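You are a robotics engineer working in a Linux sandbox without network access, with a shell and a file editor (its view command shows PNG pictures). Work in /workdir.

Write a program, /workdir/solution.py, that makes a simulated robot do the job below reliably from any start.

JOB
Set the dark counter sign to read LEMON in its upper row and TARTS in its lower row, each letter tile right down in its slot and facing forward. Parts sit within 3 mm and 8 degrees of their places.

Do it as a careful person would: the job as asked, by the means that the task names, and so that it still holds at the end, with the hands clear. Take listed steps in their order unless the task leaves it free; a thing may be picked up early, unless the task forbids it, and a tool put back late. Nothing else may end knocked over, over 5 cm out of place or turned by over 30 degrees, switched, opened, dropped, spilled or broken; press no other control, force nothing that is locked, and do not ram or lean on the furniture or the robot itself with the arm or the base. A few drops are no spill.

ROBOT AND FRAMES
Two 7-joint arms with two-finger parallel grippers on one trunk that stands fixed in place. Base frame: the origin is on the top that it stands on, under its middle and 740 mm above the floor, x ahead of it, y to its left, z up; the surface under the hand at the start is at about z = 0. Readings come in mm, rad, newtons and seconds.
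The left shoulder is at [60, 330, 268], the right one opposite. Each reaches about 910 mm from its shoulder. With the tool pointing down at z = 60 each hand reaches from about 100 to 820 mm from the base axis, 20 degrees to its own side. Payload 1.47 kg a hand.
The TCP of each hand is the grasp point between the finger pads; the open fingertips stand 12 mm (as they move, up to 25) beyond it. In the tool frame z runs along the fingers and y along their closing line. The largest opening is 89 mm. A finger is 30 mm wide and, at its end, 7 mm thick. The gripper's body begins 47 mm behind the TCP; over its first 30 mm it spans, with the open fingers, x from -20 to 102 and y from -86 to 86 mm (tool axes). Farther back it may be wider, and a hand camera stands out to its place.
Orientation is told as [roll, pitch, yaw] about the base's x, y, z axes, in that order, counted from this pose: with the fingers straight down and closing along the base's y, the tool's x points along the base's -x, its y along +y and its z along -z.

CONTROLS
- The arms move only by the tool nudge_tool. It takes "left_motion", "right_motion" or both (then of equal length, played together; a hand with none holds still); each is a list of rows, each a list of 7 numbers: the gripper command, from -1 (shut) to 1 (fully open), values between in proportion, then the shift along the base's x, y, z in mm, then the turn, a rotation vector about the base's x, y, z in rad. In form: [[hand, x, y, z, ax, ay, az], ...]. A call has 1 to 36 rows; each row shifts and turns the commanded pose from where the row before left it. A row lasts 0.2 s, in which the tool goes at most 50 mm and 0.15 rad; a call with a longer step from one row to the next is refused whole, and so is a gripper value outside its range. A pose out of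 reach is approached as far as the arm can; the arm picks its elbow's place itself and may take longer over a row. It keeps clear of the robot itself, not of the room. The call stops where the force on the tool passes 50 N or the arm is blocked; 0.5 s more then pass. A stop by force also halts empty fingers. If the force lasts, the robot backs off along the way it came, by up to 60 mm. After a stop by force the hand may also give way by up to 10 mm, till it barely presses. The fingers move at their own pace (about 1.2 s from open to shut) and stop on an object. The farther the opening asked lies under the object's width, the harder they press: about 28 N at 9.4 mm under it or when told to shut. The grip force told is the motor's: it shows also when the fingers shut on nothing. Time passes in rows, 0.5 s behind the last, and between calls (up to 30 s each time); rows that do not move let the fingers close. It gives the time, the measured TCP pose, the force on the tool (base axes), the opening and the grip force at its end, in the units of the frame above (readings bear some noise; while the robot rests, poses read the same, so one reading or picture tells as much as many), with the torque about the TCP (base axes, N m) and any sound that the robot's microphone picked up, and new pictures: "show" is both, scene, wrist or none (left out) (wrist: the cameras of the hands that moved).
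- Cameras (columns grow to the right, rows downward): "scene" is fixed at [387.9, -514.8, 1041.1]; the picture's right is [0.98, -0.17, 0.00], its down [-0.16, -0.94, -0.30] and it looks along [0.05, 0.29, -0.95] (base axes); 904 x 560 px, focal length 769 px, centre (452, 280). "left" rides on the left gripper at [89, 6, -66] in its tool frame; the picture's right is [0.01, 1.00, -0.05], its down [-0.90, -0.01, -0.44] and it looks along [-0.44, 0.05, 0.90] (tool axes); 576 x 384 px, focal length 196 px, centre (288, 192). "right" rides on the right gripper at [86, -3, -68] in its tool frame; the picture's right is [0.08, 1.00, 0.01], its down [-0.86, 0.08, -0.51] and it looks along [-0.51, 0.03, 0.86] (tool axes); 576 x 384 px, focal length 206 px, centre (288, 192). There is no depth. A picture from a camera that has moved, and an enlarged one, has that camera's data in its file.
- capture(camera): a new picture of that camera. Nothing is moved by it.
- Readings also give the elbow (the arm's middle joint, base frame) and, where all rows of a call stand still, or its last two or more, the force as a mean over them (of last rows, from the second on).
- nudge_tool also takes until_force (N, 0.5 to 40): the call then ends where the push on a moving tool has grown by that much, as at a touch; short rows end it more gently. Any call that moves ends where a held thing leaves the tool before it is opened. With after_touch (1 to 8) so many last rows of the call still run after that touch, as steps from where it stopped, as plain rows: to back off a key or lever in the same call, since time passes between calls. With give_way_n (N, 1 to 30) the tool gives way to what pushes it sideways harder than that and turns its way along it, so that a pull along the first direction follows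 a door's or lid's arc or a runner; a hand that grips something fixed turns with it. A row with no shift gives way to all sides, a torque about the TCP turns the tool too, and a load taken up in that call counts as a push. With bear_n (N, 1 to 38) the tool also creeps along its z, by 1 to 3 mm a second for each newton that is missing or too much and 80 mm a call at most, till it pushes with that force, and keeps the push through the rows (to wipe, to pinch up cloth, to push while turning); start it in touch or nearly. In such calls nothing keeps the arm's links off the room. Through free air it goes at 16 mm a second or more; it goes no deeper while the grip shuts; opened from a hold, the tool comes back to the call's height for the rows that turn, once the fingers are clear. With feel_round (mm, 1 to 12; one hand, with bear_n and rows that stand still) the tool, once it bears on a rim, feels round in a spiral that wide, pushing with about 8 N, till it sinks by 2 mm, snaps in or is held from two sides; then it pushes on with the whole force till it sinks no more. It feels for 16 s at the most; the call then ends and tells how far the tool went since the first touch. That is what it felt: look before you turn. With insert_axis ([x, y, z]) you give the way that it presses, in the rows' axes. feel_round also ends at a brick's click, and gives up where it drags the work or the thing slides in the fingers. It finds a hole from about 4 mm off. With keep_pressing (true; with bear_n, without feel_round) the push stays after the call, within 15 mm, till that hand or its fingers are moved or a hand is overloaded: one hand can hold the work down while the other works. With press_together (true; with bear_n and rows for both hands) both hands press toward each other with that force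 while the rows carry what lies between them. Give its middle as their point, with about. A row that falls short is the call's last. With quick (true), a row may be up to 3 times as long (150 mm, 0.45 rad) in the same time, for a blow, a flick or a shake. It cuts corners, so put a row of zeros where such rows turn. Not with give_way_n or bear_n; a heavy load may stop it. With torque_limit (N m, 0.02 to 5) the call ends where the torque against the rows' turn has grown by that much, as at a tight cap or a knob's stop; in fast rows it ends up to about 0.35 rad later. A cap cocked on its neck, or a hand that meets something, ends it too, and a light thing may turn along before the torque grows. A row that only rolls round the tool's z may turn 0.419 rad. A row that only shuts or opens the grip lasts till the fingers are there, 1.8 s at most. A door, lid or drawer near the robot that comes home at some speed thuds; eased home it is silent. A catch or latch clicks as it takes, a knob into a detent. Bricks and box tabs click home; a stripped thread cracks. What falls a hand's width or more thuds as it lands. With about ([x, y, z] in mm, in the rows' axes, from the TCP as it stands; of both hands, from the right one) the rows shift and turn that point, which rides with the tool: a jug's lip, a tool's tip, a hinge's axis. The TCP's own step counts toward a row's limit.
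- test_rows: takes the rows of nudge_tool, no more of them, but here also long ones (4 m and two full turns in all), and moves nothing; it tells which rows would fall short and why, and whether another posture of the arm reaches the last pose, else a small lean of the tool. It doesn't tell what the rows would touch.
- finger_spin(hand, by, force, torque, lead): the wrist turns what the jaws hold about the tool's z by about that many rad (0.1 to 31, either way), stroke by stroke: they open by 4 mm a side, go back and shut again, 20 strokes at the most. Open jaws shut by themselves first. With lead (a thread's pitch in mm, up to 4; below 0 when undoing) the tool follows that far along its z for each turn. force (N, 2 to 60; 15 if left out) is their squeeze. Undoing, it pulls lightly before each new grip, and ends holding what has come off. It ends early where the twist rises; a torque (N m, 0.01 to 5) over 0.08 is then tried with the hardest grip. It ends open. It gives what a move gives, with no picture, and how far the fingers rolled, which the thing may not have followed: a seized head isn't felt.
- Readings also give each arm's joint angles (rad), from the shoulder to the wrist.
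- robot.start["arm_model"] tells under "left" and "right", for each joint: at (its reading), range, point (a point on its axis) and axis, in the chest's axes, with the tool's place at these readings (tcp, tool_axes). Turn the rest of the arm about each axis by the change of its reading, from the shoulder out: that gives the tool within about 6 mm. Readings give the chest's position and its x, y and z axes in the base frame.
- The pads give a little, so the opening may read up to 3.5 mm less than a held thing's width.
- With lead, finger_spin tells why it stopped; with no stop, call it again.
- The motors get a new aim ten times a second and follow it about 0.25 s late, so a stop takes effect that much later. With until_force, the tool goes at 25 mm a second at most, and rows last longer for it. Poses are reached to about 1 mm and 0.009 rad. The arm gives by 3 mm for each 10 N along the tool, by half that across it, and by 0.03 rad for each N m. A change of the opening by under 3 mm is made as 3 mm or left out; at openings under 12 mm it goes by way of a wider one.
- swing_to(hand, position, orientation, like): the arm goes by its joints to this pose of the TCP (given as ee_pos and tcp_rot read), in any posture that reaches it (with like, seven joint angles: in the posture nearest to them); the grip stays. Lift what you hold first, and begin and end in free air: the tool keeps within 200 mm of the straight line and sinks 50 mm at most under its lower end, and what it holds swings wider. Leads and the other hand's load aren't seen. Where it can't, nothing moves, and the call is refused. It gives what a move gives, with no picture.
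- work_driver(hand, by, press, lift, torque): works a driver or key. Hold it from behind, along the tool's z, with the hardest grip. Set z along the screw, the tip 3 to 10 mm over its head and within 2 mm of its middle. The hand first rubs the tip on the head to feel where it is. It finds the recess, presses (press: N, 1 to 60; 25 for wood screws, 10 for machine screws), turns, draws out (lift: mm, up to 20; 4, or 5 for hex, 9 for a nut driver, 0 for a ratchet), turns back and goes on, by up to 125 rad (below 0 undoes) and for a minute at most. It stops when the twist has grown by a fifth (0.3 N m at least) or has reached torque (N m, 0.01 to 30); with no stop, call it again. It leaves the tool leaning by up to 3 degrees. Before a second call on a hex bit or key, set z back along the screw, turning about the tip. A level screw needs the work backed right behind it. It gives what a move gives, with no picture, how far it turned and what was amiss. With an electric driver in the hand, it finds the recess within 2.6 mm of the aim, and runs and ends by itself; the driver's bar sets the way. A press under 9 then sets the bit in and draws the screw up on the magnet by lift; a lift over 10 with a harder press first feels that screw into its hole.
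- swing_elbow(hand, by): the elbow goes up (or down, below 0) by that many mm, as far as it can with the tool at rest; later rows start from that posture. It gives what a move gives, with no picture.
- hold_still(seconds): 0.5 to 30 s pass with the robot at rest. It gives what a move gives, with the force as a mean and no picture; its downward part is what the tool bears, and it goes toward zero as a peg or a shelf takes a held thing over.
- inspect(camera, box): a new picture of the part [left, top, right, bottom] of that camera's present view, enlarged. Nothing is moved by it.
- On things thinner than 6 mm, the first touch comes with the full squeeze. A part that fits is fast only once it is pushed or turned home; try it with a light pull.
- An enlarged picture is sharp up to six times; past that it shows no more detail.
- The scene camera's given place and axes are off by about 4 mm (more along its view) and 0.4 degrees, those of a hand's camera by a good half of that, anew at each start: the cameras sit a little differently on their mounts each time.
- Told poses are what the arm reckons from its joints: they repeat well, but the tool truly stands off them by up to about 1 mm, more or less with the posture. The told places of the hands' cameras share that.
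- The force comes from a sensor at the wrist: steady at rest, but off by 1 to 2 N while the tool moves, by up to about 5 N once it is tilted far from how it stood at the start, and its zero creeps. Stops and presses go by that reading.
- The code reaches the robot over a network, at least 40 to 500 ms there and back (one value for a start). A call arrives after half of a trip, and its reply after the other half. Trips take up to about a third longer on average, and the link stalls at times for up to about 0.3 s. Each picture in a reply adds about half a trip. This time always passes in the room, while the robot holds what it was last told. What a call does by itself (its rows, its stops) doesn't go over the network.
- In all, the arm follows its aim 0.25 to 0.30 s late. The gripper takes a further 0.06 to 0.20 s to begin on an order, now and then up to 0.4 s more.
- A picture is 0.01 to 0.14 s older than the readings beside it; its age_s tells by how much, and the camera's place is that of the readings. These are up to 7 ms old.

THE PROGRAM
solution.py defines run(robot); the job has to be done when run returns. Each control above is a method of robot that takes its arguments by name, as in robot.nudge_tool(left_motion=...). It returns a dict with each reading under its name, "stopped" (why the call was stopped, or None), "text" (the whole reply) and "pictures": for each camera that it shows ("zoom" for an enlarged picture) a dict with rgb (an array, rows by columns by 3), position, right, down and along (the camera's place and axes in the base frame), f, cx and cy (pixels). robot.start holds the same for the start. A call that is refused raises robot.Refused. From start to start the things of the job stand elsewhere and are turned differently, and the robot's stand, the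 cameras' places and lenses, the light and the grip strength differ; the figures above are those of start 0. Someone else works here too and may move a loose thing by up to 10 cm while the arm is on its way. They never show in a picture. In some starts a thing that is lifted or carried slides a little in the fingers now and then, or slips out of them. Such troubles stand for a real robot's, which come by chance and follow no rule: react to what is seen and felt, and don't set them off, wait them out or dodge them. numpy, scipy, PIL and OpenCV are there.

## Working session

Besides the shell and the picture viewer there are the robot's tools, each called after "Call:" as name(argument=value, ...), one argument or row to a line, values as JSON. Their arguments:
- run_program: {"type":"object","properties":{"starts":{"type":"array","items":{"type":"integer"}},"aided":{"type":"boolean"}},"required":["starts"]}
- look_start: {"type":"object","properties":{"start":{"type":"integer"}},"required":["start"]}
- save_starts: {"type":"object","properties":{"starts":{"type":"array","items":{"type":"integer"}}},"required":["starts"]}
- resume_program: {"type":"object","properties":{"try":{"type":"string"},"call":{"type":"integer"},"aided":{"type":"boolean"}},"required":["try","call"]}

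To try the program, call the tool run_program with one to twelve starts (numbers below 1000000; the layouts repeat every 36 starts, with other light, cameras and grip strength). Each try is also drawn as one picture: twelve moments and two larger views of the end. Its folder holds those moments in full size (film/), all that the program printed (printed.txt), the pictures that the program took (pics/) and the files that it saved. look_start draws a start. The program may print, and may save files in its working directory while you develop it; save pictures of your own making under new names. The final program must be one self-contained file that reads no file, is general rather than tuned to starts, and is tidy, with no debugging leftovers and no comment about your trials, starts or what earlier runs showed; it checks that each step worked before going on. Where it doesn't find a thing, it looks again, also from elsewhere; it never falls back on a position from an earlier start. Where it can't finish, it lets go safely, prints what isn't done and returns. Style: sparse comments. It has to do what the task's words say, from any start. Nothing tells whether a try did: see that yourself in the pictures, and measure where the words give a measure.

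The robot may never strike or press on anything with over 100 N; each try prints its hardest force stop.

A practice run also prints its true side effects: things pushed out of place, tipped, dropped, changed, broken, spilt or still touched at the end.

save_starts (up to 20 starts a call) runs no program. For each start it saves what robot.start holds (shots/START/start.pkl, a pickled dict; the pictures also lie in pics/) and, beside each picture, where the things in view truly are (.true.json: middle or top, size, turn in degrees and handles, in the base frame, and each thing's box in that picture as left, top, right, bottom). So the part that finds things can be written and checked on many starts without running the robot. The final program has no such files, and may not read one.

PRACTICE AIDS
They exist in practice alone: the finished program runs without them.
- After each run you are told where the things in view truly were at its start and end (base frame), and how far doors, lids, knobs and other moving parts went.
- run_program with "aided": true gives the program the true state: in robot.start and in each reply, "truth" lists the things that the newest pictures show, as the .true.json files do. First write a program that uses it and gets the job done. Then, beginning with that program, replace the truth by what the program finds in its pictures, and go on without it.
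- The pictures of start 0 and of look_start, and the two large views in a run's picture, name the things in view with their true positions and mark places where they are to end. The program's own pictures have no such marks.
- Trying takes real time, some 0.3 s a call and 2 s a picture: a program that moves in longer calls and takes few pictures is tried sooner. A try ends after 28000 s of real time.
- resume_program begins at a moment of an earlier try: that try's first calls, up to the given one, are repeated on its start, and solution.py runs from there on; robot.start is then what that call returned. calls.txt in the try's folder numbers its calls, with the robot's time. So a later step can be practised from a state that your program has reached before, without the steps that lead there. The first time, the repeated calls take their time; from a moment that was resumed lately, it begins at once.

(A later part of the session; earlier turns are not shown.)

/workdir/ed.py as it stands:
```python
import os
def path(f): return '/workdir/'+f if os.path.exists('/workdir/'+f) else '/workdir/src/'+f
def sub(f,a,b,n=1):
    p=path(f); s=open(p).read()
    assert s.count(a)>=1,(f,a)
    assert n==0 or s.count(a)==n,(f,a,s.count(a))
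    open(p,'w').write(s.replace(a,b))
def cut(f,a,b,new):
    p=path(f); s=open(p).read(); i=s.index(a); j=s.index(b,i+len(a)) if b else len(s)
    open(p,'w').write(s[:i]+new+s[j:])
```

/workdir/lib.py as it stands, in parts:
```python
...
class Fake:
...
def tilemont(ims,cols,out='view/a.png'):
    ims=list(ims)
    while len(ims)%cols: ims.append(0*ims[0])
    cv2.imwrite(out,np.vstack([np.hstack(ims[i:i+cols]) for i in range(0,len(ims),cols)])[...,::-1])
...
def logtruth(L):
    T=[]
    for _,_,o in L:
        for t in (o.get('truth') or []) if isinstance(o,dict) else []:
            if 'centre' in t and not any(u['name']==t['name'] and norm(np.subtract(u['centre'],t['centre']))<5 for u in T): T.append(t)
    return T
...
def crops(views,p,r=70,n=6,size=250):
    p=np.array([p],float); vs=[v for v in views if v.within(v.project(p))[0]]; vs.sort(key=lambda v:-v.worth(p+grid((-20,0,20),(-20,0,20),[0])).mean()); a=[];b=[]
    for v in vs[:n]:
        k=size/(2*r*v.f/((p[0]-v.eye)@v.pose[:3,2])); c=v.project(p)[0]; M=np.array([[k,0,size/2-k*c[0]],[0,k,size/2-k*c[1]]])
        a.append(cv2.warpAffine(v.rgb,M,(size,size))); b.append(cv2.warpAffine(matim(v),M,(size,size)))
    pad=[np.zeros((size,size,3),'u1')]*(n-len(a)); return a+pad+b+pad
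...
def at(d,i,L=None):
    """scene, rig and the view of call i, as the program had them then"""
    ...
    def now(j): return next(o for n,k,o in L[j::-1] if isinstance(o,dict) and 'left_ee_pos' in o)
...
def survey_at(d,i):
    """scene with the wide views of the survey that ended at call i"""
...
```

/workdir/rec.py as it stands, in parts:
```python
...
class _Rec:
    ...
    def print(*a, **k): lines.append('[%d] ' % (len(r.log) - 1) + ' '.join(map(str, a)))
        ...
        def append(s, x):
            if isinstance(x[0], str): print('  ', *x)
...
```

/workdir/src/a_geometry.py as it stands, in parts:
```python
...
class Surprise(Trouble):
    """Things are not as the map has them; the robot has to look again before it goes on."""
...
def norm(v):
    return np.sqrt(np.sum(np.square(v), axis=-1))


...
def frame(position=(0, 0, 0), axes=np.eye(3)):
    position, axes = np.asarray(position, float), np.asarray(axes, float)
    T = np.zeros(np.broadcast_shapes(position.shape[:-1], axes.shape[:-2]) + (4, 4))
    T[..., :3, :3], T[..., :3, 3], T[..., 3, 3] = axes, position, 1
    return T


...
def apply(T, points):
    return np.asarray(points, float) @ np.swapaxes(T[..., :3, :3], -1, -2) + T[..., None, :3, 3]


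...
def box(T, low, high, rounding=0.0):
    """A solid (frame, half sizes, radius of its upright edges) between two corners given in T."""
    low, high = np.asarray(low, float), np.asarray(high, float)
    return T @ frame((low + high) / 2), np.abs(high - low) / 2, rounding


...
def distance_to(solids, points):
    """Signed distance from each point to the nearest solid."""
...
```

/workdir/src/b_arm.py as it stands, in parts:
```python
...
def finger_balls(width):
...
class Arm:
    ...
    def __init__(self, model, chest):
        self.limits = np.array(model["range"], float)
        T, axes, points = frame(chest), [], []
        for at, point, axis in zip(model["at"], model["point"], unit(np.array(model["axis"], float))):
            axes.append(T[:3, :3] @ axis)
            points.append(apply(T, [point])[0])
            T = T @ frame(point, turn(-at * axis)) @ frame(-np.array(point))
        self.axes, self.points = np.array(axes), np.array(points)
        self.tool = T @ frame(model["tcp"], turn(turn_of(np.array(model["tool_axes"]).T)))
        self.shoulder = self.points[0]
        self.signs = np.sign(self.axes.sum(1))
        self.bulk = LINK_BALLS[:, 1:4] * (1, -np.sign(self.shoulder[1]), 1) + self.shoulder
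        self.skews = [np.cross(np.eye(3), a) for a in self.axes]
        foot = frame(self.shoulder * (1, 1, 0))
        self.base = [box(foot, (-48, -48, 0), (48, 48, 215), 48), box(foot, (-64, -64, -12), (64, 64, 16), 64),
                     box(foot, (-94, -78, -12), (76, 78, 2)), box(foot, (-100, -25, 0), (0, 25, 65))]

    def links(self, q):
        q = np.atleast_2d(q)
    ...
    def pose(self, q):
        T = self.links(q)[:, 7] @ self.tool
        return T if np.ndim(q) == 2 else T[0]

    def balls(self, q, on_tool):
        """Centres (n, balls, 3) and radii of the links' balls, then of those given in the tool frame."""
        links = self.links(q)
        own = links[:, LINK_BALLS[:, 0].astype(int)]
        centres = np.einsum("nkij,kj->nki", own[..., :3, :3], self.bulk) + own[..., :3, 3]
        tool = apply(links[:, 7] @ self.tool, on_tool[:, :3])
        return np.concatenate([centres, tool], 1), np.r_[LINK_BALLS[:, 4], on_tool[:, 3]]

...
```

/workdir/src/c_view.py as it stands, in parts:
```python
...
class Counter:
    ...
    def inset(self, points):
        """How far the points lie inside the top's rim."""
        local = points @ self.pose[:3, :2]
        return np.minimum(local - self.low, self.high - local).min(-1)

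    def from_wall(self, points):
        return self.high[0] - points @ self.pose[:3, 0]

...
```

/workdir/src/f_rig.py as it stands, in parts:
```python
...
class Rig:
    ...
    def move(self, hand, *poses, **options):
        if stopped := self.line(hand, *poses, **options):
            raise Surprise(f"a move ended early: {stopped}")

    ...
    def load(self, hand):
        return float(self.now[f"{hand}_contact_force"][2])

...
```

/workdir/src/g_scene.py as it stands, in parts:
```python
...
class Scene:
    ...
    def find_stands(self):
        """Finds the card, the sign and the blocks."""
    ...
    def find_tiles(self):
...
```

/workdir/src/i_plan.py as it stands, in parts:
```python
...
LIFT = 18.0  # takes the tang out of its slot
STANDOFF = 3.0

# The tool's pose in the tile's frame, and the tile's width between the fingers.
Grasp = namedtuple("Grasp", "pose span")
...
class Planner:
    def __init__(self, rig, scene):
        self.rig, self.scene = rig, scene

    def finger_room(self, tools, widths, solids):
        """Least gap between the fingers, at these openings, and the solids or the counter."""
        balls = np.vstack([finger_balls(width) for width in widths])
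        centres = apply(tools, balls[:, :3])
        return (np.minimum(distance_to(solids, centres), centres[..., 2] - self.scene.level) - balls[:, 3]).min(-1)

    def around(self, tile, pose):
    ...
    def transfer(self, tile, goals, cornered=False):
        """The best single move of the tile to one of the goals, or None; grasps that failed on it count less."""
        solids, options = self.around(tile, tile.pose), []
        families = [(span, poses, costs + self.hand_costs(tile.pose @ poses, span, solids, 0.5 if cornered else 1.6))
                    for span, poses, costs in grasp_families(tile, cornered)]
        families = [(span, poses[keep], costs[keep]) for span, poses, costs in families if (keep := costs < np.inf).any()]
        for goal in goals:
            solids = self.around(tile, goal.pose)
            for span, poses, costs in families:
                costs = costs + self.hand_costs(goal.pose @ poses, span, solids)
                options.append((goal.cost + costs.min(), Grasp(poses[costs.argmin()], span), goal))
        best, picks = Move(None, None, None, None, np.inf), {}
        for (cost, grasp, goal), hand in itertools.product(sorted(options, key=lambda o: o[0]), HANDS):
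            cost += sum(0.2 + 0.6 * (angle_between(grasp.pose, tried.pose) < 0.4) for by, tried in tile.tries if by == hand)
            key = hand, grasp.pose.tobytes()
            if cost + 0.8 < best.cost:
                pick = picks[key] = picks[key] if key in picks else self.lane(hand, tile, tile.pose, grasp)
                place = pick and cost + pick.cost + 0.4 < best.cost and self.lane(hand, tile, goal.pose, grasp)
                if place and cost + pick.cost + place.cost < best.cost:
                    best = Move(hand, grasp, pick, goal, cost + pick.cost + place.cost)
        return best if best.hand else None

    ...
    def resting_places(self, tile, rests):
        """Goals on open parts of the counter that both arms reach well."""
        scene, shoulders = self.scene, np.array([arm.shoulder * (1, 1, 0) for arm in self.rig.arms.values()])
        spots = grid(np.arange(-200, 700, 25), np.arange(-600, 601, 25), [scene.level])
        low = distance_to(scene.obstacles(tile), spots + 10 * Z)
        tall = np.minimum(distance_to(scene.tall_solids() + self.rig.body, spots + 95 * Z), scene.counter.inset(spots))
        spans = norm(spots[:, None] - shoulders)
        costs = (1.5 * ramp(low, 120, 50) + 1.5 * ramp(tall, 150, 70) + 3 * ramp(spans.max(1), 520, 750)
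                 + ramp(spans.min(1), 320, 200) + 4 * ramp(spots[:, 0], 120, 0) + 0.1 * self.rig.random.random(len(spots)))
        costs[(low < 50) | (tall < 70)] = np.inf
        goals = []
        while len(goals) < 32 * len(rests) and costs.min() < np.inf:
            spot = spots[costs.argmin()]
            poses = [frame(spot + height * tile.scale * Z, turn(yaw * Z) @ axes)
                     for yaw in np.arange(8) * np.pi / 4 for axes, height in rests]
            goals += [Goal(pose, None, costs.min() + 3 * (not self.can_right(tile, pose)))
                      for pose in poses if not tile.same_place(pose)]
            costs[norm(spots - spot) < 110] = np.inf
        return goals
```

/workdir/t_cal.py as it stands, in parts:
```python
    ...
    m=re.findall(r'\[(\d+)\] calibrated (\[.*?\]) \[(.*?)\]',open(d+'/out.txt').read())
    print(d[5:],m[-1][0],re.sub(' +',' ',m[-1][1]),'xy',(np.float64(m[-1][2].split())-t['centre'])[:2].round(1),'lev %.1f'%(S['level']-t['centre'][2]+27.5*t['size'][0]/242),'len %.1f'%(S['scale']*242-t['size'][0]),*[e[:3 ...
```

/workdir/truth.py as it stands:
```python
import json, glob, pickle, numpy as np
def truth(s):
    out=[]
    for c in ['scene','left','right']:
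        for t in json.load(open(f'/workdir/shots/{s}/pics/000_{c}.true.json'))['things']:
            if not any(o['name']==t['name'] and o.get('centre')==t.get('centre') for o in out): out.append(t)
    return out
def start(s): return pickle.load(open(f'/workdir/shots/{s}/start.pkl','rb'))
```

View /workdir/view/a.png

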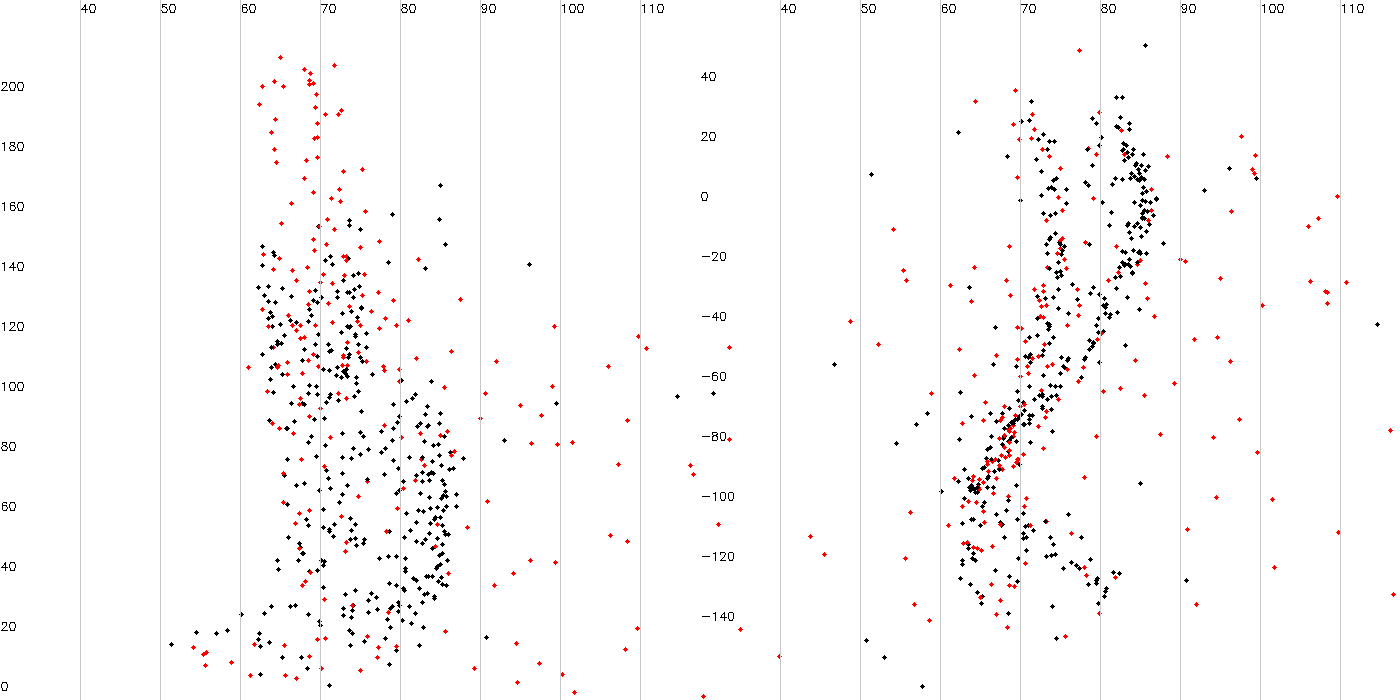

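```bash
cd /workdir && export OMP_NUM_THREADS=1 OPENBLAS_NUM_THREADS=1; cat src/a_geometry.py | sed -n 1,122p; cat > /tmp/a.py <<'E'
exec(open('lib.py').read())
from scipy.optimize import least_squares
Ts=pickle.load(open('/tmp/Ts.pkl','rb'))
b=finger_balls(22); c=apply(Ts,b[:,:3]); F=frame((60,-330,0))
def res(p):
    return np.minimum((distance_to([box(F,(p[0],0,p[2]),(p[1],0,p[2]))],c)-b[:,3]).min(1)-p[3],(distance_to([box(F,(0,0,p[5]),(p[4],0,260))],c)-b[:,3]).min(1)-p[6])
r=least_squares(res,[-26,21,60,66,10,110,64],loss='cauchy'); print(r.x,np.percentile(res(r.x),[1,5,25,50,75,85,90,95,99]))
print(np.percentile(res([-26,21,58,65,10,110,65]),[1,5,25,50,75,85,90,95,99]))
st,sc,rig,v=at('runs/024_start20',107)
pb=rig.palm['right']; pc=apply(Ts,pb[:,:3]); pg=(distance_to(rig.pillars,pc)-23-6-pb[:,3]).min(1)
e=res(r.x); k=(e>2.5)&(pg>0)
for T,a,g in zip(Ts[k],e[k],pg[k]): print(T[:3,3]-(60,-330,0),T[:3,2],T[:3,0],round(a),round(g))
E
python3 /tmp/a.py
```

```text
"""Sets the counter sign to LEMON / TARTS: maps the counter, reads the tiles, seats and checks each."""
import itertools
from collections import namedtuple
from functools import cached_property

import cv2
import numpy as np
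from scipy import ndimage
from scipy.spatial.transform import Rotation

WORDS = ("LEMON", "TARTS")
HANDS = ("left", "right")
X, Y, Z = np.eye(3)
TOOL_DOWN = np.diag([-1.0, 1.0, -1.0])
FULL_OPEN = 89.0


class Trouble(Exception):
    """A step did not work."""


class Surprise(Trouble):
    """Things are not as the map has them; the robot has to look again before it goes on."""


# ---------------------------------------------------------------- geometry

def turn(vector):
    return Rotation.from_rotvec(vector).as_matrix()


def turn_of(matrix):
    return Rotation.from_matrix(matrix).as_rotvec()


def norm(v):
    return np.sqrt(np.sum(np.square(v), axis=-1))


def unit(v):
    return v / np.maximum(norm(v), 1e-9)[..., None]


def wrap(angle):
    return (angle + np.pi) % (2 * np.pi) - np.pi


def angle_between(a, b):
    return float(norm(turn_of(a[:3, :3] @ b[:3, :3].T)))


def frame(position=(0, 0, 0), axes=np.eye(3)):
    position, axes = np.asarray(position, float), np.asarray(axes, float)
    T = np.zeros(np.broadcast_shapes(position.shape[:-1], axes.shape[:-2]) + (4, 4))
    T[..., :3, :3], T[..., :3, 3], T[..., 3, 3] = axes, position, 1
    return T


def inverse(T):
    return np.linalg.inv(T)


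def apply(T, points):
    return np.asarray(points, float) @ np.swapaxes(T[..., :3, :3], -1, -2) + T[..., None, :3, 3]


def shifted(T, shift):
    return frame(T[..., :3, 3] + shift, T[..., :3, :3])


def grid(*axes):
    return np.stack(np.meshgrid(*axes, indexing="ij"), -1).reshape(-1, len(axes)).astype(float)


def box(T, low, high, rounding=0.0):
    """A solid (frame, half sizes, radius of its upright edges) between two corners given in T."""
    low, high = np.asarray(low, float), np.asarray(high, float)
    return T @ frame((low + high) / 2), np.abs(high - low) / 2, rounding


def corners(solid):
    return apply(solid[0], grid((-1, 1), (-1, 1), (-1, 1)) * solid[1])


def distance_to(solids, points):
    """Signed distance from each point to the nearest solid."""
    flat = points.reshape(-1, 3)
    best = np.full(len(flat), 150.0)
    for T, half, rounding in solids:
        q = np.abs((flat - T[:3, 3]) @ T[:3, :3]) - half
        near = np.flatnonzero((q[:, 0] < best) & (q[:, 1] < best) & (q[:, 2] < best))
        a, b, c = q[near, 0] + rounding, q[near, 1] + rounding, q[near, 2]
        side = np.hypot(np.maximum(a, 0), np.maximum(b, 0)) + np.minimum(np.maximum(a, b), 0) - rounding
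        d = np.hypot(np.maximum(side, 0), np.maximum(c, 0)) + np.minimum(np.maximum(side, c), 0)
        best[near] = np.minimum(best[near], d)
    return best.reshape(points.shape[:-1])


def hidden(eyes, points, solids, grow=0.0):
    """Whether a solid, grown by so much, lies between each eye and its point."""
    rays = eyes - points
    out = np.zeros(rays.shape[:-1], bool)
    points, rays = np.broadcast_to(points, rays.shape).reshape(-1, 3), rays.reshape(-1, 3)
    aside = np.array([rays[:, 1], -rays[:, 0]]) / (np.hypot(rays[:, 0], rays[:, 1]) + 1e-9)
    passing = aside[0] * points[:, 0] + aside[1] * points[:, 1]
    for T, half, rounding in solids:
        axes, near = T[:3, :3], np.flatnonzero(np.abs(T[:2, 3] @ aside - passing) < norm(half + grow))
        if rounding:
            axes = np.c_[axes, axes @ unit(X + Y), axes @ unit(X - Y)]
            half = np.r_[half, [(half[0] + half[1] - 2 * rounding) / np.sqrt(2) + rounding] * 2]
        offsets, slopes = axes.T @ (points[near] - T[:3, 3]).T, axes.T @ rays[near].T + 1e-9
        middles, spans = -offsets / slopes, (half + grow)[:, None] / np.abs(slopes)
        out.flat[near[(middles - spans).max(0, initial=0) < (middles + spans).min(0, initial=1)]] = True
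    return out


def behind_balls(eye, points, balls):
    rays = points - eye
    to_ball = balls[:, :3] - eye
    along = np.clip(unit(rays) @ to_ball.T, 0, norm(rays)[:, None])
    miss = norm(to_ball) ** 2 - 2 * along * (unit(rays) @ to_ball.T) + along ** 2
    return ((miss < balls[:, 3] ** 2) & (along > 0)).any(1)
[-32.86  19.01  58.93  68.85   8.89  78.24  65.75] [-8.19 -3.83 -1.34  0.36  2.26  4.38 14.14 33.08 70.59]
[-6.61 -2.24  0.29  2.29  5.12  7.42 16.19 36.97 71.51]
[-70.82 -89.33  64.28] [ 0.23  0.13 -0.97] [ 0.29 -0.96 -0.06] 3 3
[111.    -0.05 105.17] [-0.86 -0.4  -0.3 ] [-0.5   0.63  0.59] 3 55
[158.47  81.07 128.91] [-0.16 -0.59 -0.79] [-0.91 -0.22  0.35] 71 36
[115.92   4.36  86.84] [-0.87  0.2  -0.46] [-0.48 -0.14  0.86] 3 38
[ 88.49 -73.45  80.41] [-0.87  0.32 -0.37] [-0.41 -0.06  0.91] 5 56
[184.57  12.62 117.28] [-0.66 -0.48 -0.57] [-0.74  0.57  0.36] 71 80
[ -8.63 -93.6   25.14] [ 0.54  0.47 -0.7 ] [-0.81  0.52 -0.27] 3 5
[ 94.36 -62.17  84.55] [-0.47  0.77 -0.44] [ 0.88  0.45 -0.16] 3 53
[113.87 -16.1   97.91] [-0.51  0.09 -0.86] [ 0.31  0.94 -0.09] 4 19
[141.7   30.76  25.2 ] [-0.18 -0.01 -0.98] [ 0.46 -0.89 -0.08] 9 25
[-62.21 -87.06 104.9 ] [ 0.04  0.41 -0.91] [-0.13 -0.9  -0.41] 4 2
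[-35.04 -95.79  98.19] [ 0.37  0.28 -0.89] [-0.79 -0.41 -0.46] 3 7
[ 46.53 -90.77 148.34] [-0.5   0.34 -0.8 ] [-0.87 -0.14  0.48] 4 13
[114.     0.61  27.11] [-0.81  0.47 -0.35] [0.19 0.78 0.59] 3 52
[ 31.13 -87.63  43.54] [-0.56  0.21 -0.8 ] [-0.1  -0.98 -0.19] 3 5
[114.06  14.71  98.82] [-0.32 -0.21 -0.92] [ 0.21  0.93 -0.29] 4 9
[-71.3  -85.07 100.34] [ 0.45  0.21 -0.87] [ 0.15 -0.98 -0.16] 3 18
[116.24  13.3   39.23] [-0.55 -0.36 -0.76] [ 0.6   0.46 -0.65] 3 39
[ 30.57 -99.41  91.73] [ 0.29  0.61 -0.73] [ 0.89 -0.45 -0.02] 3 18
[118.15 -14.16  31.66] [-0.8   0.11 -0.58] [ 0.4  -0.62 -0.67] 3 60
[101.31 -52.28  38.32] [-0.86 -0.26 -0.45] [ 0.29  0.47 -0.83] 3 41
[-60.84 -78.1  126.75] [ 0.31  0.6  -0.74] [-0.77 -0.29 -0.56] 3 29
[177.22  53.08  35.08] [-0.23 -0.15 -0.96] [-0.96 -0.09  0.25] 71 20
[ -66.19 -100.09   40.4 ] [ 0.07  0.26 -0.96] [-1.    0.07 -0.05] 3 8
[124.46 -19.62  95.22] [-0.67 -0.24 -0.71] [-0.74  0.18  0.64] 12 7
[107.25 -19.47  21.8 ] [-0.42 -0.19 -0.89] [ 0.52 -0.85 -0.07] 3 11
[117.9    4.96  88.52] [-0.7   0.38 -0.61] [ 0.35 -0.55 -0.76] 4 47
[ 91.9  -64.02  29.24] [-0.64  0.39 -0.66] [ 0.53  0.85 -0.01] 5 37
[143.43  43.91 111.17] [-0.52  0.   -0.85] [-0.84  0.14  0.52] 40 19
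[168.43  23.06  16.64] [-0.37 -0.1  -0.92] [-0.93  0.04  0.37] 70 16
[154.9  -59.68  35.79] [-0.45 -0.24 -0.86] [-0.89  0.09  0.44] 59 13
[-67.07 -87.19 107.92] [ 0.91  0.31 -0.27] [-0.2   0.9   0.38] 3 55
[126.19  31.25 102.26] [-0.5  -0.32 -0.81] [-0.86  0.32  0.41] 20 18
[ 99.82 -41.23 111.13] [-0.64 -0.3  -0.7 ] [ 0.69 -0.63 -0.37] 3 26
[160.56  21.53 118.22] [-0.38 -0.36 -0.85] [-0.91  0.33  0.26] 57 30
[  7.93 -99.69 125.18] [-0.35  0.37 -0.86] [-0.77 -0.64  0.04] 3 0
[  36.35 -123.77   39.88] [ 0.1   0.2  -0.97] [-0.7  -0.68 -0.21] 19 12
[ 51.86 -91.3   37.58] [-0.33  0.39 -0.86] [-0.55 -0.82 -0.16] 3 12
[ 62.54 -90.49  91.88] [-0.48  0.55 -0.69] [ 0.56 -0.41 -0.72] 4 44
[100.35  49.74  23.11] [-0.9   0.26 -0.35] [ 0.1  -0.66 -0.75] 6 43
[ 87.1  -96.51  21.35] [-0.27  0.06 -0.96] [-0.59 -0.8   0.11] 3 12
[ 37.62 -96.96  27.78] [-0.38  0.37 -0.85] [-0.92 -0.05  0.39] 4 10
[ 94.03 -77.74  32.63] [-0.05  0.23 -0.97] [0.13 0.97 0.22] 11 7
[ 86.1  -71.63  39.78] [-0.38  0.31 -0.87] [0.06 0.95 0.31] 4 17
[ 56.08 -92.3   93.81] [-0.49  0.38 -0.79] [ 0.76 -0.25 -0.6 ] 3 32
[99.48 53.6  90.28] [-0.22 -0.59 -0.78] [-0.32  0.8  -0.51] 4 19
[108.61 -97.57 110.46] [-0.79 -0.03 -0.62] [-0.54  0.51  0.67] 39 28
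[ 18.74 -98.23  27.53] [-0.13  0.48 -0.87] [-0.98  0.09  0.2 ] 3 4
[ 93.6   53.88 105.04] [-0.38 -0.66 -0.65] [ 0.87 -0.01 -0.5 ] 5 44
[-52.24 -92.24  98.36] [ 0.5   0.73 -0.45] [-0.76  0.13 -0.64] 3 51
[ 70.26 -73.94  41.87] [-0.31  0.27 -0.91] [ 0.3  -0.88 -0.37] 3 2
[127.6   24.86 141.03] [-0.78  0.03 -0.62] [-0.53  0.48  0.7 ] 22 51
[ 42.28 -95.02  34.61] [ 0.02  0.76 -0.65] [0.04 0.64 0.76] 3 2
[ -57.05 -112.34   19.61] [ 0.15  0.17 -0.97] [-0.7  -0.68 -0.22] 28 3
[113.99   1.27  98.53] [-0.67  0.36 -0.65] [-0.26  0.71  0.66] 4 38
[-29.94 -97.51 122.42] [ 0.56  0.27 -0.78] [-0.82  0.34 -0.46] 4 4
[135.28 -14.01  34.07] [-0.2   0.18 -0.96] [-0.19 -0.97 -0.14] 4 17
[-72.13 -93.39  33.53] [ 0.89  0.1  -0.45] [0.07 0.93 0.35] 16 33
[168.3  -23.98  23.74] [-0.44  0.03 -0.9 ] [-0.74  0.55  0.38] 62 34
[184.8   -8.53 124.62] [-0.33  0.02 -0.95] [-0.82  0.49  0.29] 71 37
[ 72.95 -76.9   97.06] [-0.11  0.58 -0.81] [ 0.57 -0.63 -0.53] 3 15
[ 14.18 -98.99  33.22] [-0.58  0.75 -0.32] [-0.66 -0.2   0.72] 4 41
[ 97.16 -47.17  93.06] [-0.76  0.57 -0.31] [-0.05 -0.52 -0.85] 3 61
[-37.1  -96.09  89.42] [ 0.34  0.81 -0.49] [-0.61 -0.2  -0.76] 3 51
[ 96.79 -62.1   44.33] [-0.6  -0.05 -0.8 ] [ 0.15  0.97 -0.17] 4 20
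[101.73 -55.75  89.04] [-0.65  0.36 -0.67] [-0.76 -0.27  0.59] 3 35
```

```bash
cd /workdir && export OMP_NUM_THREADS=1 OPENBLAS_NUM_THREADS=1; cat > /tmp/e.py <<'E'
from ed import *
sub('src/b_arm.py','''box(foot, (-100, -25, 0), (0, 25, 65))]
''','''box(foot, (-100, -25, 0), (0, 25, 65))]
        self.core = [box(foot, (-36, -2, 56), (22, 2, 62)), box(foot, (0, 0, 62), (9, 0, 260))]
''')
sub('src/i_plan.py','''STANDOFF = 3.0
''','''STANDOFF = 3.0
CORE_GAP = 66.0  # the robot lets no finger come nearer to the core of an arm's base
''')
sub('src/i_plan.py','''        return (np.minimum(distance_to(solids, centres), centres[..., 2] - self.scene.level) - balls[:, 3]).min(-1)
''','''        gaps = [distance_to(solids, centres), distance_to(self.cores, centres) - CORE_GAP, centres[..., 2] - self.scene.level]
        return (np.min(gaps, 0) - balls[:, 3]).min(-1)
''')
sub('src/i_plan.py','''        self.rig, self.scene = rig, scene
''','''        self.rig, self.scene = rig, scene
        self.cores = [solid for arm in rig.arms.values() for solid in arm.core]
''')
sub('src/i_plan.py','0.2 + 0.6 * (angle','0.2 + 1.3 * (angle')
sub('src/i_plan.py','''        while len(goals) < 32 * len(rests) and costs.min() < np.inf:''','''        while len(goals) < 28 * len(rests) and costs.min() < np.inf:''')
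sub('src/f_rig.py','''            raise Surprise(f"a move ended early: {stopped}")''','''            raise (Surprise if self.now["stopped"] else Trouble)(f"a move ended early: {stopped}")''')
E
PYTHONPATH=. python3 /tmp/e.py; cat kin.py; python3 kin.py add runs/024_start20; timeout 500 python3 kin.py 20
```

```text
# kinematic dry run of the whole job on a recorded scene
from lib import *
import lib,sys,time,re,copy,os
def load(d):
    if os.path.exists(d+'/states.pkl'):
        i=int(re.search(r'\[(\d+)\] (carry)',open(d+'/out.txt').read())[1]); SS=pickle.load(open(d+'/states.pkl','rb')); st,sc,rig,v=at(d,max(k for k in SS if k<=i)); L=st.L
    else: sc,rig,V,L,S=full(d); sc.find_clutter(); sc.views=[]
    T=[t for t in logtruth(L) if 'tile' in t['name']]
    for t in sc.tiles:
        if not t.letter and T: t.letter=min(T,key=lambda u:norm(t.pose[:3,3]-u['centre']))['name'][7].upper()
    start={k:v for k,v in L[0][2].items() if k!='truth'}; now={k:v for k,v in rig.now.items() if k not in('truth','pictures')}
    return dict(start=start,now=now,tiles=[(t.pose,t.letter,t.seat and (sc.racks().index(t.seat.rack),*t.seat[1:])) for t in sc.tiles],racks=[r.pose for r in sc.racks()],card=sc.card and (sc.card.pose,sc.card.scale),clutter=sc.clutter,level=sc.level,scale=sc.scale,counter=vars(sc.counter))
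class Dry(Fake):
    def __init__(s,S):
        s.start=S['start']; s.now=dict(S['now']); s.arms={h:Arm(s.start['arm_model'][h],s.start['chest position']) for h in HANDS}; s.n=0; s.rig=None
    def set(s,h,q):
        T=s.arms[h].pose(q); s.now={**s.now,'stopped':None,h+'_joint angles':list(q),h+'_ee_pos':T[:3,3],h+'_tcp_rot':Rotation.from_matrix(T[:3,:3]@TOOL_DOWN).as_euler('xyz')}; return s.now
    def swing_to(s,hand,like,**k): s.n+=1; return s.set(hand,np.array(like))
    def nudge_tool(s,**k):
        h='left' if 'left_motion' in k else 'right'; q=np.array(s.now[h+'_joint angles']); T=s.arms[h].pose(q)
        for r in k[h+'_motion']:
            T=frame(T[:3,3]+r[1:4],turn(r[4:])@T[:3,:3]); q=s.arms[h].follow(T,q)[0][0]
        s.now[h+'_width']=max(89*(r[0]+1)/2,13); return s.set(h,q)
def make(S,seed=0):
    r=Dry(S); st=Setter.__new__(Setter); sc=Scene(); sc.counter=Counter.__new__(Counter); vars(sc.counter).update(S['counter'])
    _s,_c=lib.Scene,lib.Scout
    class FS(Scout):
        def __init__(s,rig,scene): s.rig,s.scene=rig,scene; s.rng=np.random.default_rng(seed); s.surveys=0
        def look_round(s): pass
        def survey(s,thorough):
            s.surveys+=1; keep=dict(vars(sc)); s.forget(); spots=grid(np.arange(0,700,90),np.arange(-600,600,90),[20]); spots=spots[sc.counter.inset(spots)>40]
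            try:
                for p in spots[s.rng.permutation(len(spots))[:4]]:
                    h,_=s.rig.seek_view(HANDS,s.rig.eyes_over(p[None],60,320,400,500),p[None],lambda e,seen:seen[:,0]*1.)
                    if not h: notes.append('noview')
            finally: vars(sc).update(keep)
        def read_tiles(s,*a): pass
        def glance(s,*a): pass
        def confirm(s,*a): pass
        def confirm_rack(s,*a): pass
        def see_grip(s,h): return s.rig.held[h].pose
        def sits_home(s,*a): return s.rng.random()<.4
    lib.Scene,lib.Scout=(lambda:sc),FS; st.__init__(r); lib.Scene,lib.Scout=_s,_c
    rig=st.rig; rig.now=r.now; rig.aim={h:rig.tool(h) for h in HANDS}; rig.close_up=lambda *a:None; st.holds=lambda *a:True; st.mapped=True; rig.random=np.random.default_rng(seed)
    def bear(h,place,force): rig.line(h,frame(place+(2 if rig.held[h] else 4)*Z,rig.aim[h][:3,:3]))
    rig.bear=bear
    sc.level,sc.scale,sc.measured,sc.clutter=S['level'],S['scale'],True,S['clutter']
    sc.sign,*sc.blocks=[Rack(sc.scale,4 if k else 5) for k in range(len(S['racks']))]
    for k,p in zip(sc.racks(),S['racks']): k.pose=p
    if S['card']: sc.card=Card(); sc.card.pose,sc.card.scale=S['card']
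    for P,l,seat in S['tiles']:
        t=Tile(P,sc.scale,seat and Seat(sc.racks()[seat[0]],*seat[1:])); t.letter=l; sc.tiles.append(t)
    return st,sc,rig,r
notes=[]
def say(*a):
    if a[0]=='carry': notes.append('%s%s%.1f'%(a[1],a[3][0],a[4])+('' if a[6][2]>cur.level+38 else '>%d,%d'%tuple(a[6][:2])))
    elif a[0]!='surveyed': notes.append('!'+str(a[0]).replace('Trying again: ','')[:34])
lib.print=say
def run1(name,seed=0,edit=None):
    global cur
    S=pickle.load(open('kin/%s.pkl'%name,'rb')); st,sc,rig,r=make(S,seed); cur=sc; notes.clear(); t=time.process_time()
    if edit: edit(st)
    st.work(); st.withdraw()
    print(name,'OK' if len(st.finished)==10 else 'FAIL',r.n,'sw %.0fs'%(time.process_time()-t),' '.join(k+('x%d'%n if (n:=len(list(g)))>1 else '') for k,g in itertools.groupby(notes))[:330],flush=True)
    return st
if __name__=='__main__':
    if sys.argv[1]=='add':
        for d in sys.argv[2:]: pickle.dump(load(d),open('kin/%s.pkl'%d.split('start')[1],'wb'))
    else:
        for a in sys.argv[1:]: run1(*a.split(':')[:1],int((a+':0').split(':')[1]))
20 OK 56 sw 25s Sr6.2>425,0 Sl0.9 Tr2.5 Tr1.1 Al1.2 Rl0.5 Nl0.6 Lr1.0 Er1.0 Ol0.3 Mr0.6
```

```bash
cd /workdir && export OMP_NUM_THREADS=1 OPENBLAS_NUM_THREADS=1; (python3 kin.py add runs/023_start6 runs/024_start7 runs/023_start4; python3 kin.py 17 5 6 7 > o1.txt 2>&1) & cat src/c_view.py; cat t_surv.py; python3 t_surv.py runs/024_start8; wait; cat o1.txt
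```

```text
# ---------------------------------------------------------------- cameras and colours

COUNTER, PALE, WOOD, DARK, SEEN = range(5)


def log_colours(rgb, blur):
    """Per pixel: green against red, green against blue, and brightness."""
    L = np.log(cv2.GaussianBlur(rgb.astype(np.float32), (0, 0), blur) + 8)
    return np.stack([L[..., 1] - L[..., 0], L[..., 1] - L[..., 2], L[..., 1]], -1)


def ramp(value, zero, one):
    return np.clip((value - zero) / (one - zero), 0, 1)


def camera_frame(picture):
    axes = np.array([picture["right"], picture["down"], picture["along"]], float).T
    return frame(picture["position"], turn(turn_of(axes)))


def greenest(colours):
    """The greenest of the frequent colours."""
    colours = colours[colours[:, 2] > np.median(colours[:, 2]) - 0.6]
    edges = np.arange(-2, 2, 0.005)
    density = ndimage.gaussian_filter(np.histogram2d(colours[:, 0], colours[:, 1], (edges, edges))[0], 2.0)
    peaks = np.argwhere((density == ndimage.maximum_filter(density, 9)) & (density > 0.04 * density.max()))
    weight, peaks = density[tuple(peaks.T)], edges[peaks] + 0.0025
    green = peaks[np.argmax(weight * (peaks[:, 0] > peaks[:, 0].max() - 0.04))]
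    return np.median(colours[norm(colours[:, :2] - green) < 0.035], axis=0)


class Camera:
    def __init__(self, name, picture, tool=None):
        self.name = name
        self.f = float(picture["f"])
        self.centre = np.array([picture["cx"], picture["cy"]], float)
        self.size = np.array(picture["rgb"].shape[1::-1])
        self.mount = None if tool is None else inverse(tool) @ camera_frame(picture)
        self.error = np.zeros(6)
        self.wide_greens, self.close_greens, self.to_grey = [], [], np.array([-0.11, -0.07])

    def correction(self, extra=0.0):
        error = self.error + extra
        return frame(error[:3], turn(error[3:]))

    def learn_green(self, bare, whole, enlarged):
        """The counter's colour, from the pixels that should show it; enlarged pictures have a cast of their own."""
        greens = self.close_greens if enlarged else self.wide_greens
        if len(bare) > 500 or not self.wide_greens:
            greens.append(greenest(bare if len(bare) else whole))
        return np.median(greens[-3:], axis=0) if enlarged and greens else self.wide_greens[-1]

    def learn_grey(self, views, counter):
        """Takes the step from the green counter to the grey wall as this camera's measure of colour."""
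        across = np.arange(counter.low[1], counter.high[1], 10)
        wall = apply(counter.pose, grid([counter.high[0]], across, np.arange(20, 300, 10)))
        steps = np.vstack([v.colours_at(wall) - v.green for v in views if v.camera is self])
        steps = steps[steps[:, 0] < -0.05]
        if len(steps) > 100:
            self.to_grey = np.clip(np.median(steps[:, :2], axis=0), -0.2, (-0.09, 0))
            for view in views:
                vars(view).pop("_layers", None)


class View:
    """One picture, with what of the robot stood in it."""

    def __init__(self, camera, picture, enlarged, solids, balls, scene):
        self.camera, self.solids, self.balls = camera, solids, balls
        self.told, self.error = camera_frame(picture), np.zeros(6)
        self.f = float(picture["f"])
        self.centre = np.array([picture["cx"], picture["cy"]], float) - 0.5
        self.colours = log_colours(np.asarray(picture["rgb"]), 0.8)
        width, height = camera.size
        rays = self.rays(grid(np.arange(1.5, height, 4), np.arange(1.5, width, 4))[:, ::-1])
        ends = self.eye + rays * np.minimum(self.eye[2] / np.maximum(-rays[:, 2:], 1e-3), 3000)
        robot = hidden(self.eye, ends, solids, 2) | behind_balls(self.eye, ends, balls + (0, 0, 0, 9))
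        robot = ndimage.binary_dilation(robot.reshape(height // 4, -1))
        self.clear = np.kron(~robot, np.full((4, 4), 255, np.uint8))
        bare = self.colours[1::4, 1::4][~robot & scene.bare(self.eye, ends).reshape(robot.shape)]
        self.green = camera.learn_green(bare, self.colours.reshape(-1, 3), enlarged)

    @property
    def pose(self):
        return self.told @ self.camera.correction(self.error)

    @property
    def eye(self):
        return self.pose[:3, 3]

    @property
    def tool(self):
        return self.told @ inverse(self.camera.mount)

    def project(self, points):
        pose = self.pose
        local = (points - pose[:3, 3]) @ pose[:3, :3]
        return self.centre + self.f * local[..., :2] / np.maximum(local[..., 2:], 1e-3)

    def rays(self, pixels):
        return unit(np.c_[(pixels - self.centre) / self.f, np.ones(len(pixels))]) @ self.pose[:3, :3].T

    def within(self, pixels, border=0):
        return np.all((pixels >= border) & (pixels <= self.camera.size - 1 - border), -1)

    def behind_robot(self, points):
        return hidden(self.eye, points, self.solids, 0.5) | behind_balls(self.eye, points, self.balls)

    def shows(self, points, solids):
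        return self.within(self.project(points)) & ~self.behind_robot(points) & ~hidden(self.eye, points, solids)

    def colours_at(self, points):
        pixels = self.project(points)
        column, row = np.rint(pixels[self.within(pixels)]).astype(int).T
        return self.colours[row, column][self.clear[row, column] > 0]

    @cached_property
    def _layers(self):
        tones, to_grey = self.colours - self.green, self.camera.to_grey
        red, yellow, light = tones[..., 0] / to_grey[0], (to_grey[1] - tones[..., 1]) / to_grey[0], tones[..., 2]
        counter = ramp(red, 0.6, 0.38) * ramp(light, -1.3, -1.0)
        warm = ramp(red + 0.4 * yellow, 1.95, 2.35)
        dark = warm * ramp(light + 0.25 * yellow, -0.05, -0.35)
        pale = (1 - counter) * (1 - warm) * ramp(light, -0.75, -0.45)
        return np.rint(np.stack([counter, pale, warm - dark, dark], -1) * self.clear[..., None]).astype(np.uint8)

    def materials(self, points):
        """How much each point's pixel looks like counter, tile, wood and dark wood; last, whether it counts."""
        pixels = self.project(points)
        return np.concatenate([sample(self._layers, pixels), sample(self.clear, pixels)[..., None]], -1) / 255

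    def contrasts(self, pixels):
        return sample(self.colours, pixels) * np.float32([3.0, 1.5, 1.0])

    def worth(self, points, solids=()):
        """How well the points are seen: from near, from above and with nothing in the way."""
        rays = self.eye - points
        seen = sample(self.clear, self.project(points)) / 255 * ramp(unit(rays)[..., 2], 0.25, 0.7)
        seen[seen > 0] *= ~hidden(self.eye, points[seen > 0], solids)
        return seen * np.minimum(1, 450 / norm(rays)) ** 3


def sample(image, pixels):
    """Bilinear samples of an image, zero outside it."""
    flat = np.clip(pixels.reshape(-1, 2), -9, 5000).astype(np.float32)
    rows = np.vstack([flat, np.zeros((1024 - len(flat) % 1024, 2), np.float32)])
    values = cv2.remap(image, rows.reshape(-1, 1024, 2), None, cv2.INTER_LINEAR).reshape(len(rows), -1)
    return values[:len(flat)].reshape(pixels.shape[:-1] + image.shape[2:])


class Counter:
    """The green top: a frame whose x points at the wall, and the top's extent in it."""

    def __init__(self, views):
        step = 6.0
        xs, ys = np.arange(-700, 1400, step), np.arange(-1300, 1300, step)
        cells = grid(xs, ys, [-4]).reshape(len(xs), len(ys), 3)
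        green, border = np.zeros((2, len(xs), len(ys)), bool)
        for view in views:
            steep = view.eye[2] > 0.3 * norm(cells - view.eye)
            seen = view.materials(cells) * steep[..., None]
            here = ndimage.binary_opening(seen[..., COUNTER] > 0.5, iterations=2)
            other = ndimage.binary_opening(seen[..., SEEN] - seen[..., COUNTER] > 0.5, iterations=2)
            green |= here
            border |= here & ndimage.binary_dilation(other)
        labels, _ = ndimage.label(ndimage.binary_dilation(green, iterations=5))
        green &= labels == np.argmax(np.bincount(labels[green]))
        rim, border = cells[green & ~ndimage.binary_erosion(green)], cells[border & green]
        angles = np.radians(np.arange(0, 360, 0.25))
        normals = np.c_[np.cos(angles), np.sin(angles), 0 * angles]
        outermost = np.sort(rim @ normals.T, axis=0)[-12]
        support = np.exp(-np.square((border @ normals.T - outermost + 4) / 10)).sum(0)
        sides = np.argmax(support.reshape(4, -1).sum(0)) + 360 * np.arange(4)
        long_sides = min((sides[::2], sides[1::2]), key=lambda pair: outermost[pair].sum())
        wall = max(long_sides, key=lambda k: self._wall_likeness(views, rim, normals[k]))
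        self.pose = frame(axes=turn(angles[wall] * Z))
        local = np.sort(rim @ self.pose[:3, :2], axis=0)
        self.low, self.high = local[12], local[-12]
        depth = border @ self.pose[:3, 0]
        self.high[0] = np.median(np.r_[depth[depth > self.high[0] - 25], self.high[0]])

    @staticmethod
    def _wall_likeness(views, rim, normal):
        """The wall is lighter and less red than the floor beyond the opposite rim, and rather ahead than behind."""
        along = np.cross(Z, normal)
        strip = grid(np.max(rim @ normal) + np.arange(20, 200, 10), np.linspace(min(rim @ along), max(rim @ along), 99))
        tones = np.vstack([v.colours_at(strip @ [normal, along]) - v.green for v in views])
        red, yellow, light = np.median(tones, axis=0) if len(tones) > 30 else (-0.17, -0.05, -0.2)
        return light + 3 * (red - yellow) + 0.6 * normal[0]

    def inset(self, points):
        """How far the points lie inside the top's rim."""
        local = points @ self.pose[:3, :2]
        return np.minimum(local - self.low, self.high - local).min(-1)

    def from_wall(self, points):
        return self.high[0] - points @ self.pose[:3, 0]

    def neighbours(self):
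        """Room kept for the counters to both sides and for what stands on them."""
        return [box(self.pose, (self.low[0], edge + side * gap, -50), (self.high[0], edge + side * 900, top))
                for edge, side in ((self.low[1], -1), (self.high[1], 1)) for gap, top in ((0, 40), (130, 260))]
"""stored survey results against the truth"""
exec(open('lib.py').read())
import sys,re
def yaw(T): return np.degrees(np.arctan2(T[1,0],T[0,0]))
for d in sys.argv[1:]:
    try: SS=pickle.load(open(d+'/states.pkl','rb')); L=pickle.load(open(d+'/log.pkl','rb'))
    except FileNotFoundError: continue
    T=logtruth(L); out=[]
    for i in [int(m) for m in re.findall(r'\[(\d+)\] surveyed',open(d+'/out.txt').read())][:6]:
        S=SS[min(k for k in SS if k>i)]; t=[t for t in T if 'card' in t['name']]
        if not S['card'] or not t: out.append('%d nocard'%i); continue
        P,s=S['card']; t=t[0]
        out.append('%d: %s %.1f L%.0f n%d/%d c%d'%(i,((P[:3,3]-t['centre'])@P[:3,:2]).round(),(yaw(P)-t['yaw']+180)%360-180,s*300-t['size'][0],len(S['tiles']),len(S['racks']),len(S['clutter'])))
    print(d[5:],*out,sep=' | ')
024_start8 | 79: [0. 2.] -0.2 L-1 n20/3 c8 | 370: [0. 2.] -0.3 L-1 n20/3 c6 | 438: [0. 2.] -0.2 L-0 n18/3 c4 | 684: [0. 2.] -0.2 L-1 n24/3 c4 | 781: [-0.  2.] -0.3 L-1 n22/3 c2
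17 OK 67 sw 72s Lr2.9>400,-25 Lr4.2>375,0 Ll0.9 Tr1.3>375,-50 Tr3.7 Sr1.6 Al1.8 Rr1.4 Tl0.7 Nl1.4 Or0.8 Ml0.6 El0.6
5 OK 69 sw 24s Sr5.2 Rr2.1 Tr1.7 Or1.6 Al1.0 Tr1.0 Lr1.5 Er1.2 Nl0.5 Ml0.4
6 OK 60 sw 25s Rl2.0>425,0 Rl0.6 El2.5 Tr1.6 Ar0.7 Tr0.3 Sl1.0 Mr1.2 Nl1.1 Ol0.6 Ll0.6
7 OK 69 sw 25s Tr1.0x2 Sr1.2 Mr0.7 Ar0.6 Rl0.5 Er0.8 Lr0.8 Or0.8 Nl0.3
```

```bash
cd /workdir && export OMP_NUM_THREADS=1 OPENBLAS_NUM_THREADS=1; cat > /tmp/a.py <<'E'
exec(open('lib.py').read())
d='runs/024_start8'
st,sc,rig=survey_at(d,79)
sc.find_stands(); DEBUG.clear(); sc.find_tiles()
T=logtruth(st.L[:100])
bad=[]
for t in sc.tiles:
    e=min(norm(t.pose[:3,3]-u['centre']) for u in T)
    if e>10: print(t.pose[:3,3],t.pose[2,:3],'wall',sc.counter.from_wall(t.pose[:3,3]),'inset',sc.counter.inset(t.pose[:3,3])); bad.append(t)
for x in DEBUG: print(x)
print({h:c.to_grey for h,c in rig.cameras.items()})
ims=[]
for t in bad[:3]: ims+=crops(sc.views,t.pose[:3,3],r=150,size=220)
tilemont(ims,6)
E
python3 /tmp/a.py | cut -c1-220 | sed 's/np.float64//g'
```

```text
[498.55 380.48  13.27] [-1.  0.  0.] wall 25.577345084632952 inset 25.577345084632952
[425.31 460.98   7.71] [0.84 0.34 0.43] wall 26.611246154863352 inset 26.611246154863352
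[373.71 523.51  -1.29] [-0.93 -0.34  0.13] wall 23.476828717542844 inset 23.476828717542844
[333.17 564.4   13.27] [-1.  0.  0.] wall 26.48699453357608 inset 26.48699453357608
[547.22 326.19  13.27] [-1.  0.  0.] wall 25.419841167117738 inset 25.419841167117738
[609.76 256.72  13.27] [-1.  0.  0.] wall 25.014643875020624 inset 25.014643875020624
[674.07 185.04  13.27] [-1.  0.  0.] wall 24.765333450989147 inset 24.765333450989147
[266.42 632.98   2.14] [ 0.46 -0.76 -0.46] wall 30.623349873426264 inset 30.623349873426264
(array([ 425.22, -363.9 ,   24.4 ]), [(5535, (0.73)), (4567, (0.6)), (2981, (0.4)), (975, (0.1))], array([1.47, 0.91]))
(array([498.78, 382.66,  18.4 ]), [(2242, (0.57)), (2234, (0.67)), (1856, (0.4)), (1794, (0.47)), (1597, (0.46))], array([0.98, 0.94, 0.83]))
(array([421.53, 469.2 ,  18.4 ]), [(2733, (0.65)), (2697, (0.53)), (2445, (0.43)), (2035, (0.42)), (1724, (0.4))], array([1.04, 1.02]))
(array([373.59, 522.92,  18.4 ]), [(1785, (0.53)), (1633, (0.43)), (1501, (0.32)), (1245, (0.34)), (1088, (0.29))], array([1.06]))
(array([341.63, 558.73,  18.4 ]), [(1827, (0.56)), (1735, (0.65)), (1710, (0.46)), (1386, (0.4)), (1188, (0.35))], array([0.92, 0.92]))
(array([533.4 , 343.87,  18.4 ]), [(2234, (0.57)), (2084, (0.61)), (1840, (0.4)), (1766, (0.46)), (1598, (0.45))], array([0.9 , 0.85]))
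(array([461.49, 424.44,  18.4 ]), [(1733, (0.39)), (1668, (0.38)), (1662, (0.32)), (1660, (0.45)), (1112, (0.28))], array([], dtype=float64))
(array([607.98, 260.31,  18.4 ]), [(3043, (0.61)), (2753, (0.63)), (2500, (0.4)), (2488, (0.5)), (2232, (0.48))], array([1.06, 0.9 , 0.93]))
(array([479.49, 392.26,  60.4 ]), [(1355, (0.42)), (1277, (0.33)), (1144, (0.34)), (1053, (0.33)), (122, (0.06))], array([], dtype=float64))
(array([391.27, 485.09,  78.4 ]), [(342, (0.16)), (321, (0.11)), (251, (0.11)), (207, (0.11)), (181, (0.12))], array([], dtype=float64))
(array([532.76, 332.57,  60.4 ]), [(341, (0.14)), (301, (0.09)), (275, (0.1)), (206, (0.08)), (-124, (-0.08))], array([], dtype=float64))
(array([364.64, 514.93,  84.4 ]), [(360, (0.31)), (258, (0.22)), (194, (0.1)), (186, (0.17)), (176, (0.13))], array([], dtype=float64))
(array([335.66, 553.4 ,  54.4 ]), [(406, (0.17)), (-82, (-0.05)), (-86, (-0.03)), (-208, (-0.08)), (-227, (-0.1))], array([], dtype=float64))
(array([ 382.73, -214.17,   36.4 ]), [(5780, (0.71)), (4493, (0.56)), (3176, (0.4)), (-544, (-0.05))], array([1.49, 0.8 ]))
(array([412.9 , 466.86,  54.4 ]), [(368, (0.11)), (249, (0.09)), (245, (0.06)), (221, (0.12)), (214, (0.06))], array([], dtype=float64))
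(array([457.86, 410.48,  84.4 ]), [(1297, (0.38)), (1228, (0.36)), (1087, (0.26)), (1034, (0.34)), (198, (0.11))], array([], dtype=float64))
(array([671.91, 188.69,  12.4 ]), [(1374, (0.59)), (1180, (0.58)), (1121, (0.45)), (940, (0.33)), (912, (0.39))], array([1.12, 1.04, 0.88, 1.  ]))
(array([513.8 , 347.81,  90.4 ]), [(329, (0.12)), (282, (0.1)), (190, (0.06)), (176, (0.07)), (-168, (-0.11))], array([], dtype=float64))
(array([439.54, 437.02,  60.4 ]), [(1299, (0.36)), (1281, (0.3)), (1148, (0.3)), (972, (0.29)), (287, (0.15))], array([], dtype=float64))
(array([257.78, 628.65,  12.4 ]), [(1425, (0.64)), (1264, (0.42)), (1189, (0.39)), (949, (0.32)), (946, (0.35))], array([1.01]))
{'scene': array([-0.1, -0.1]), 'right': array([-0.1 , -0.09]), 'left': array([-0.09, -0.08])}
```

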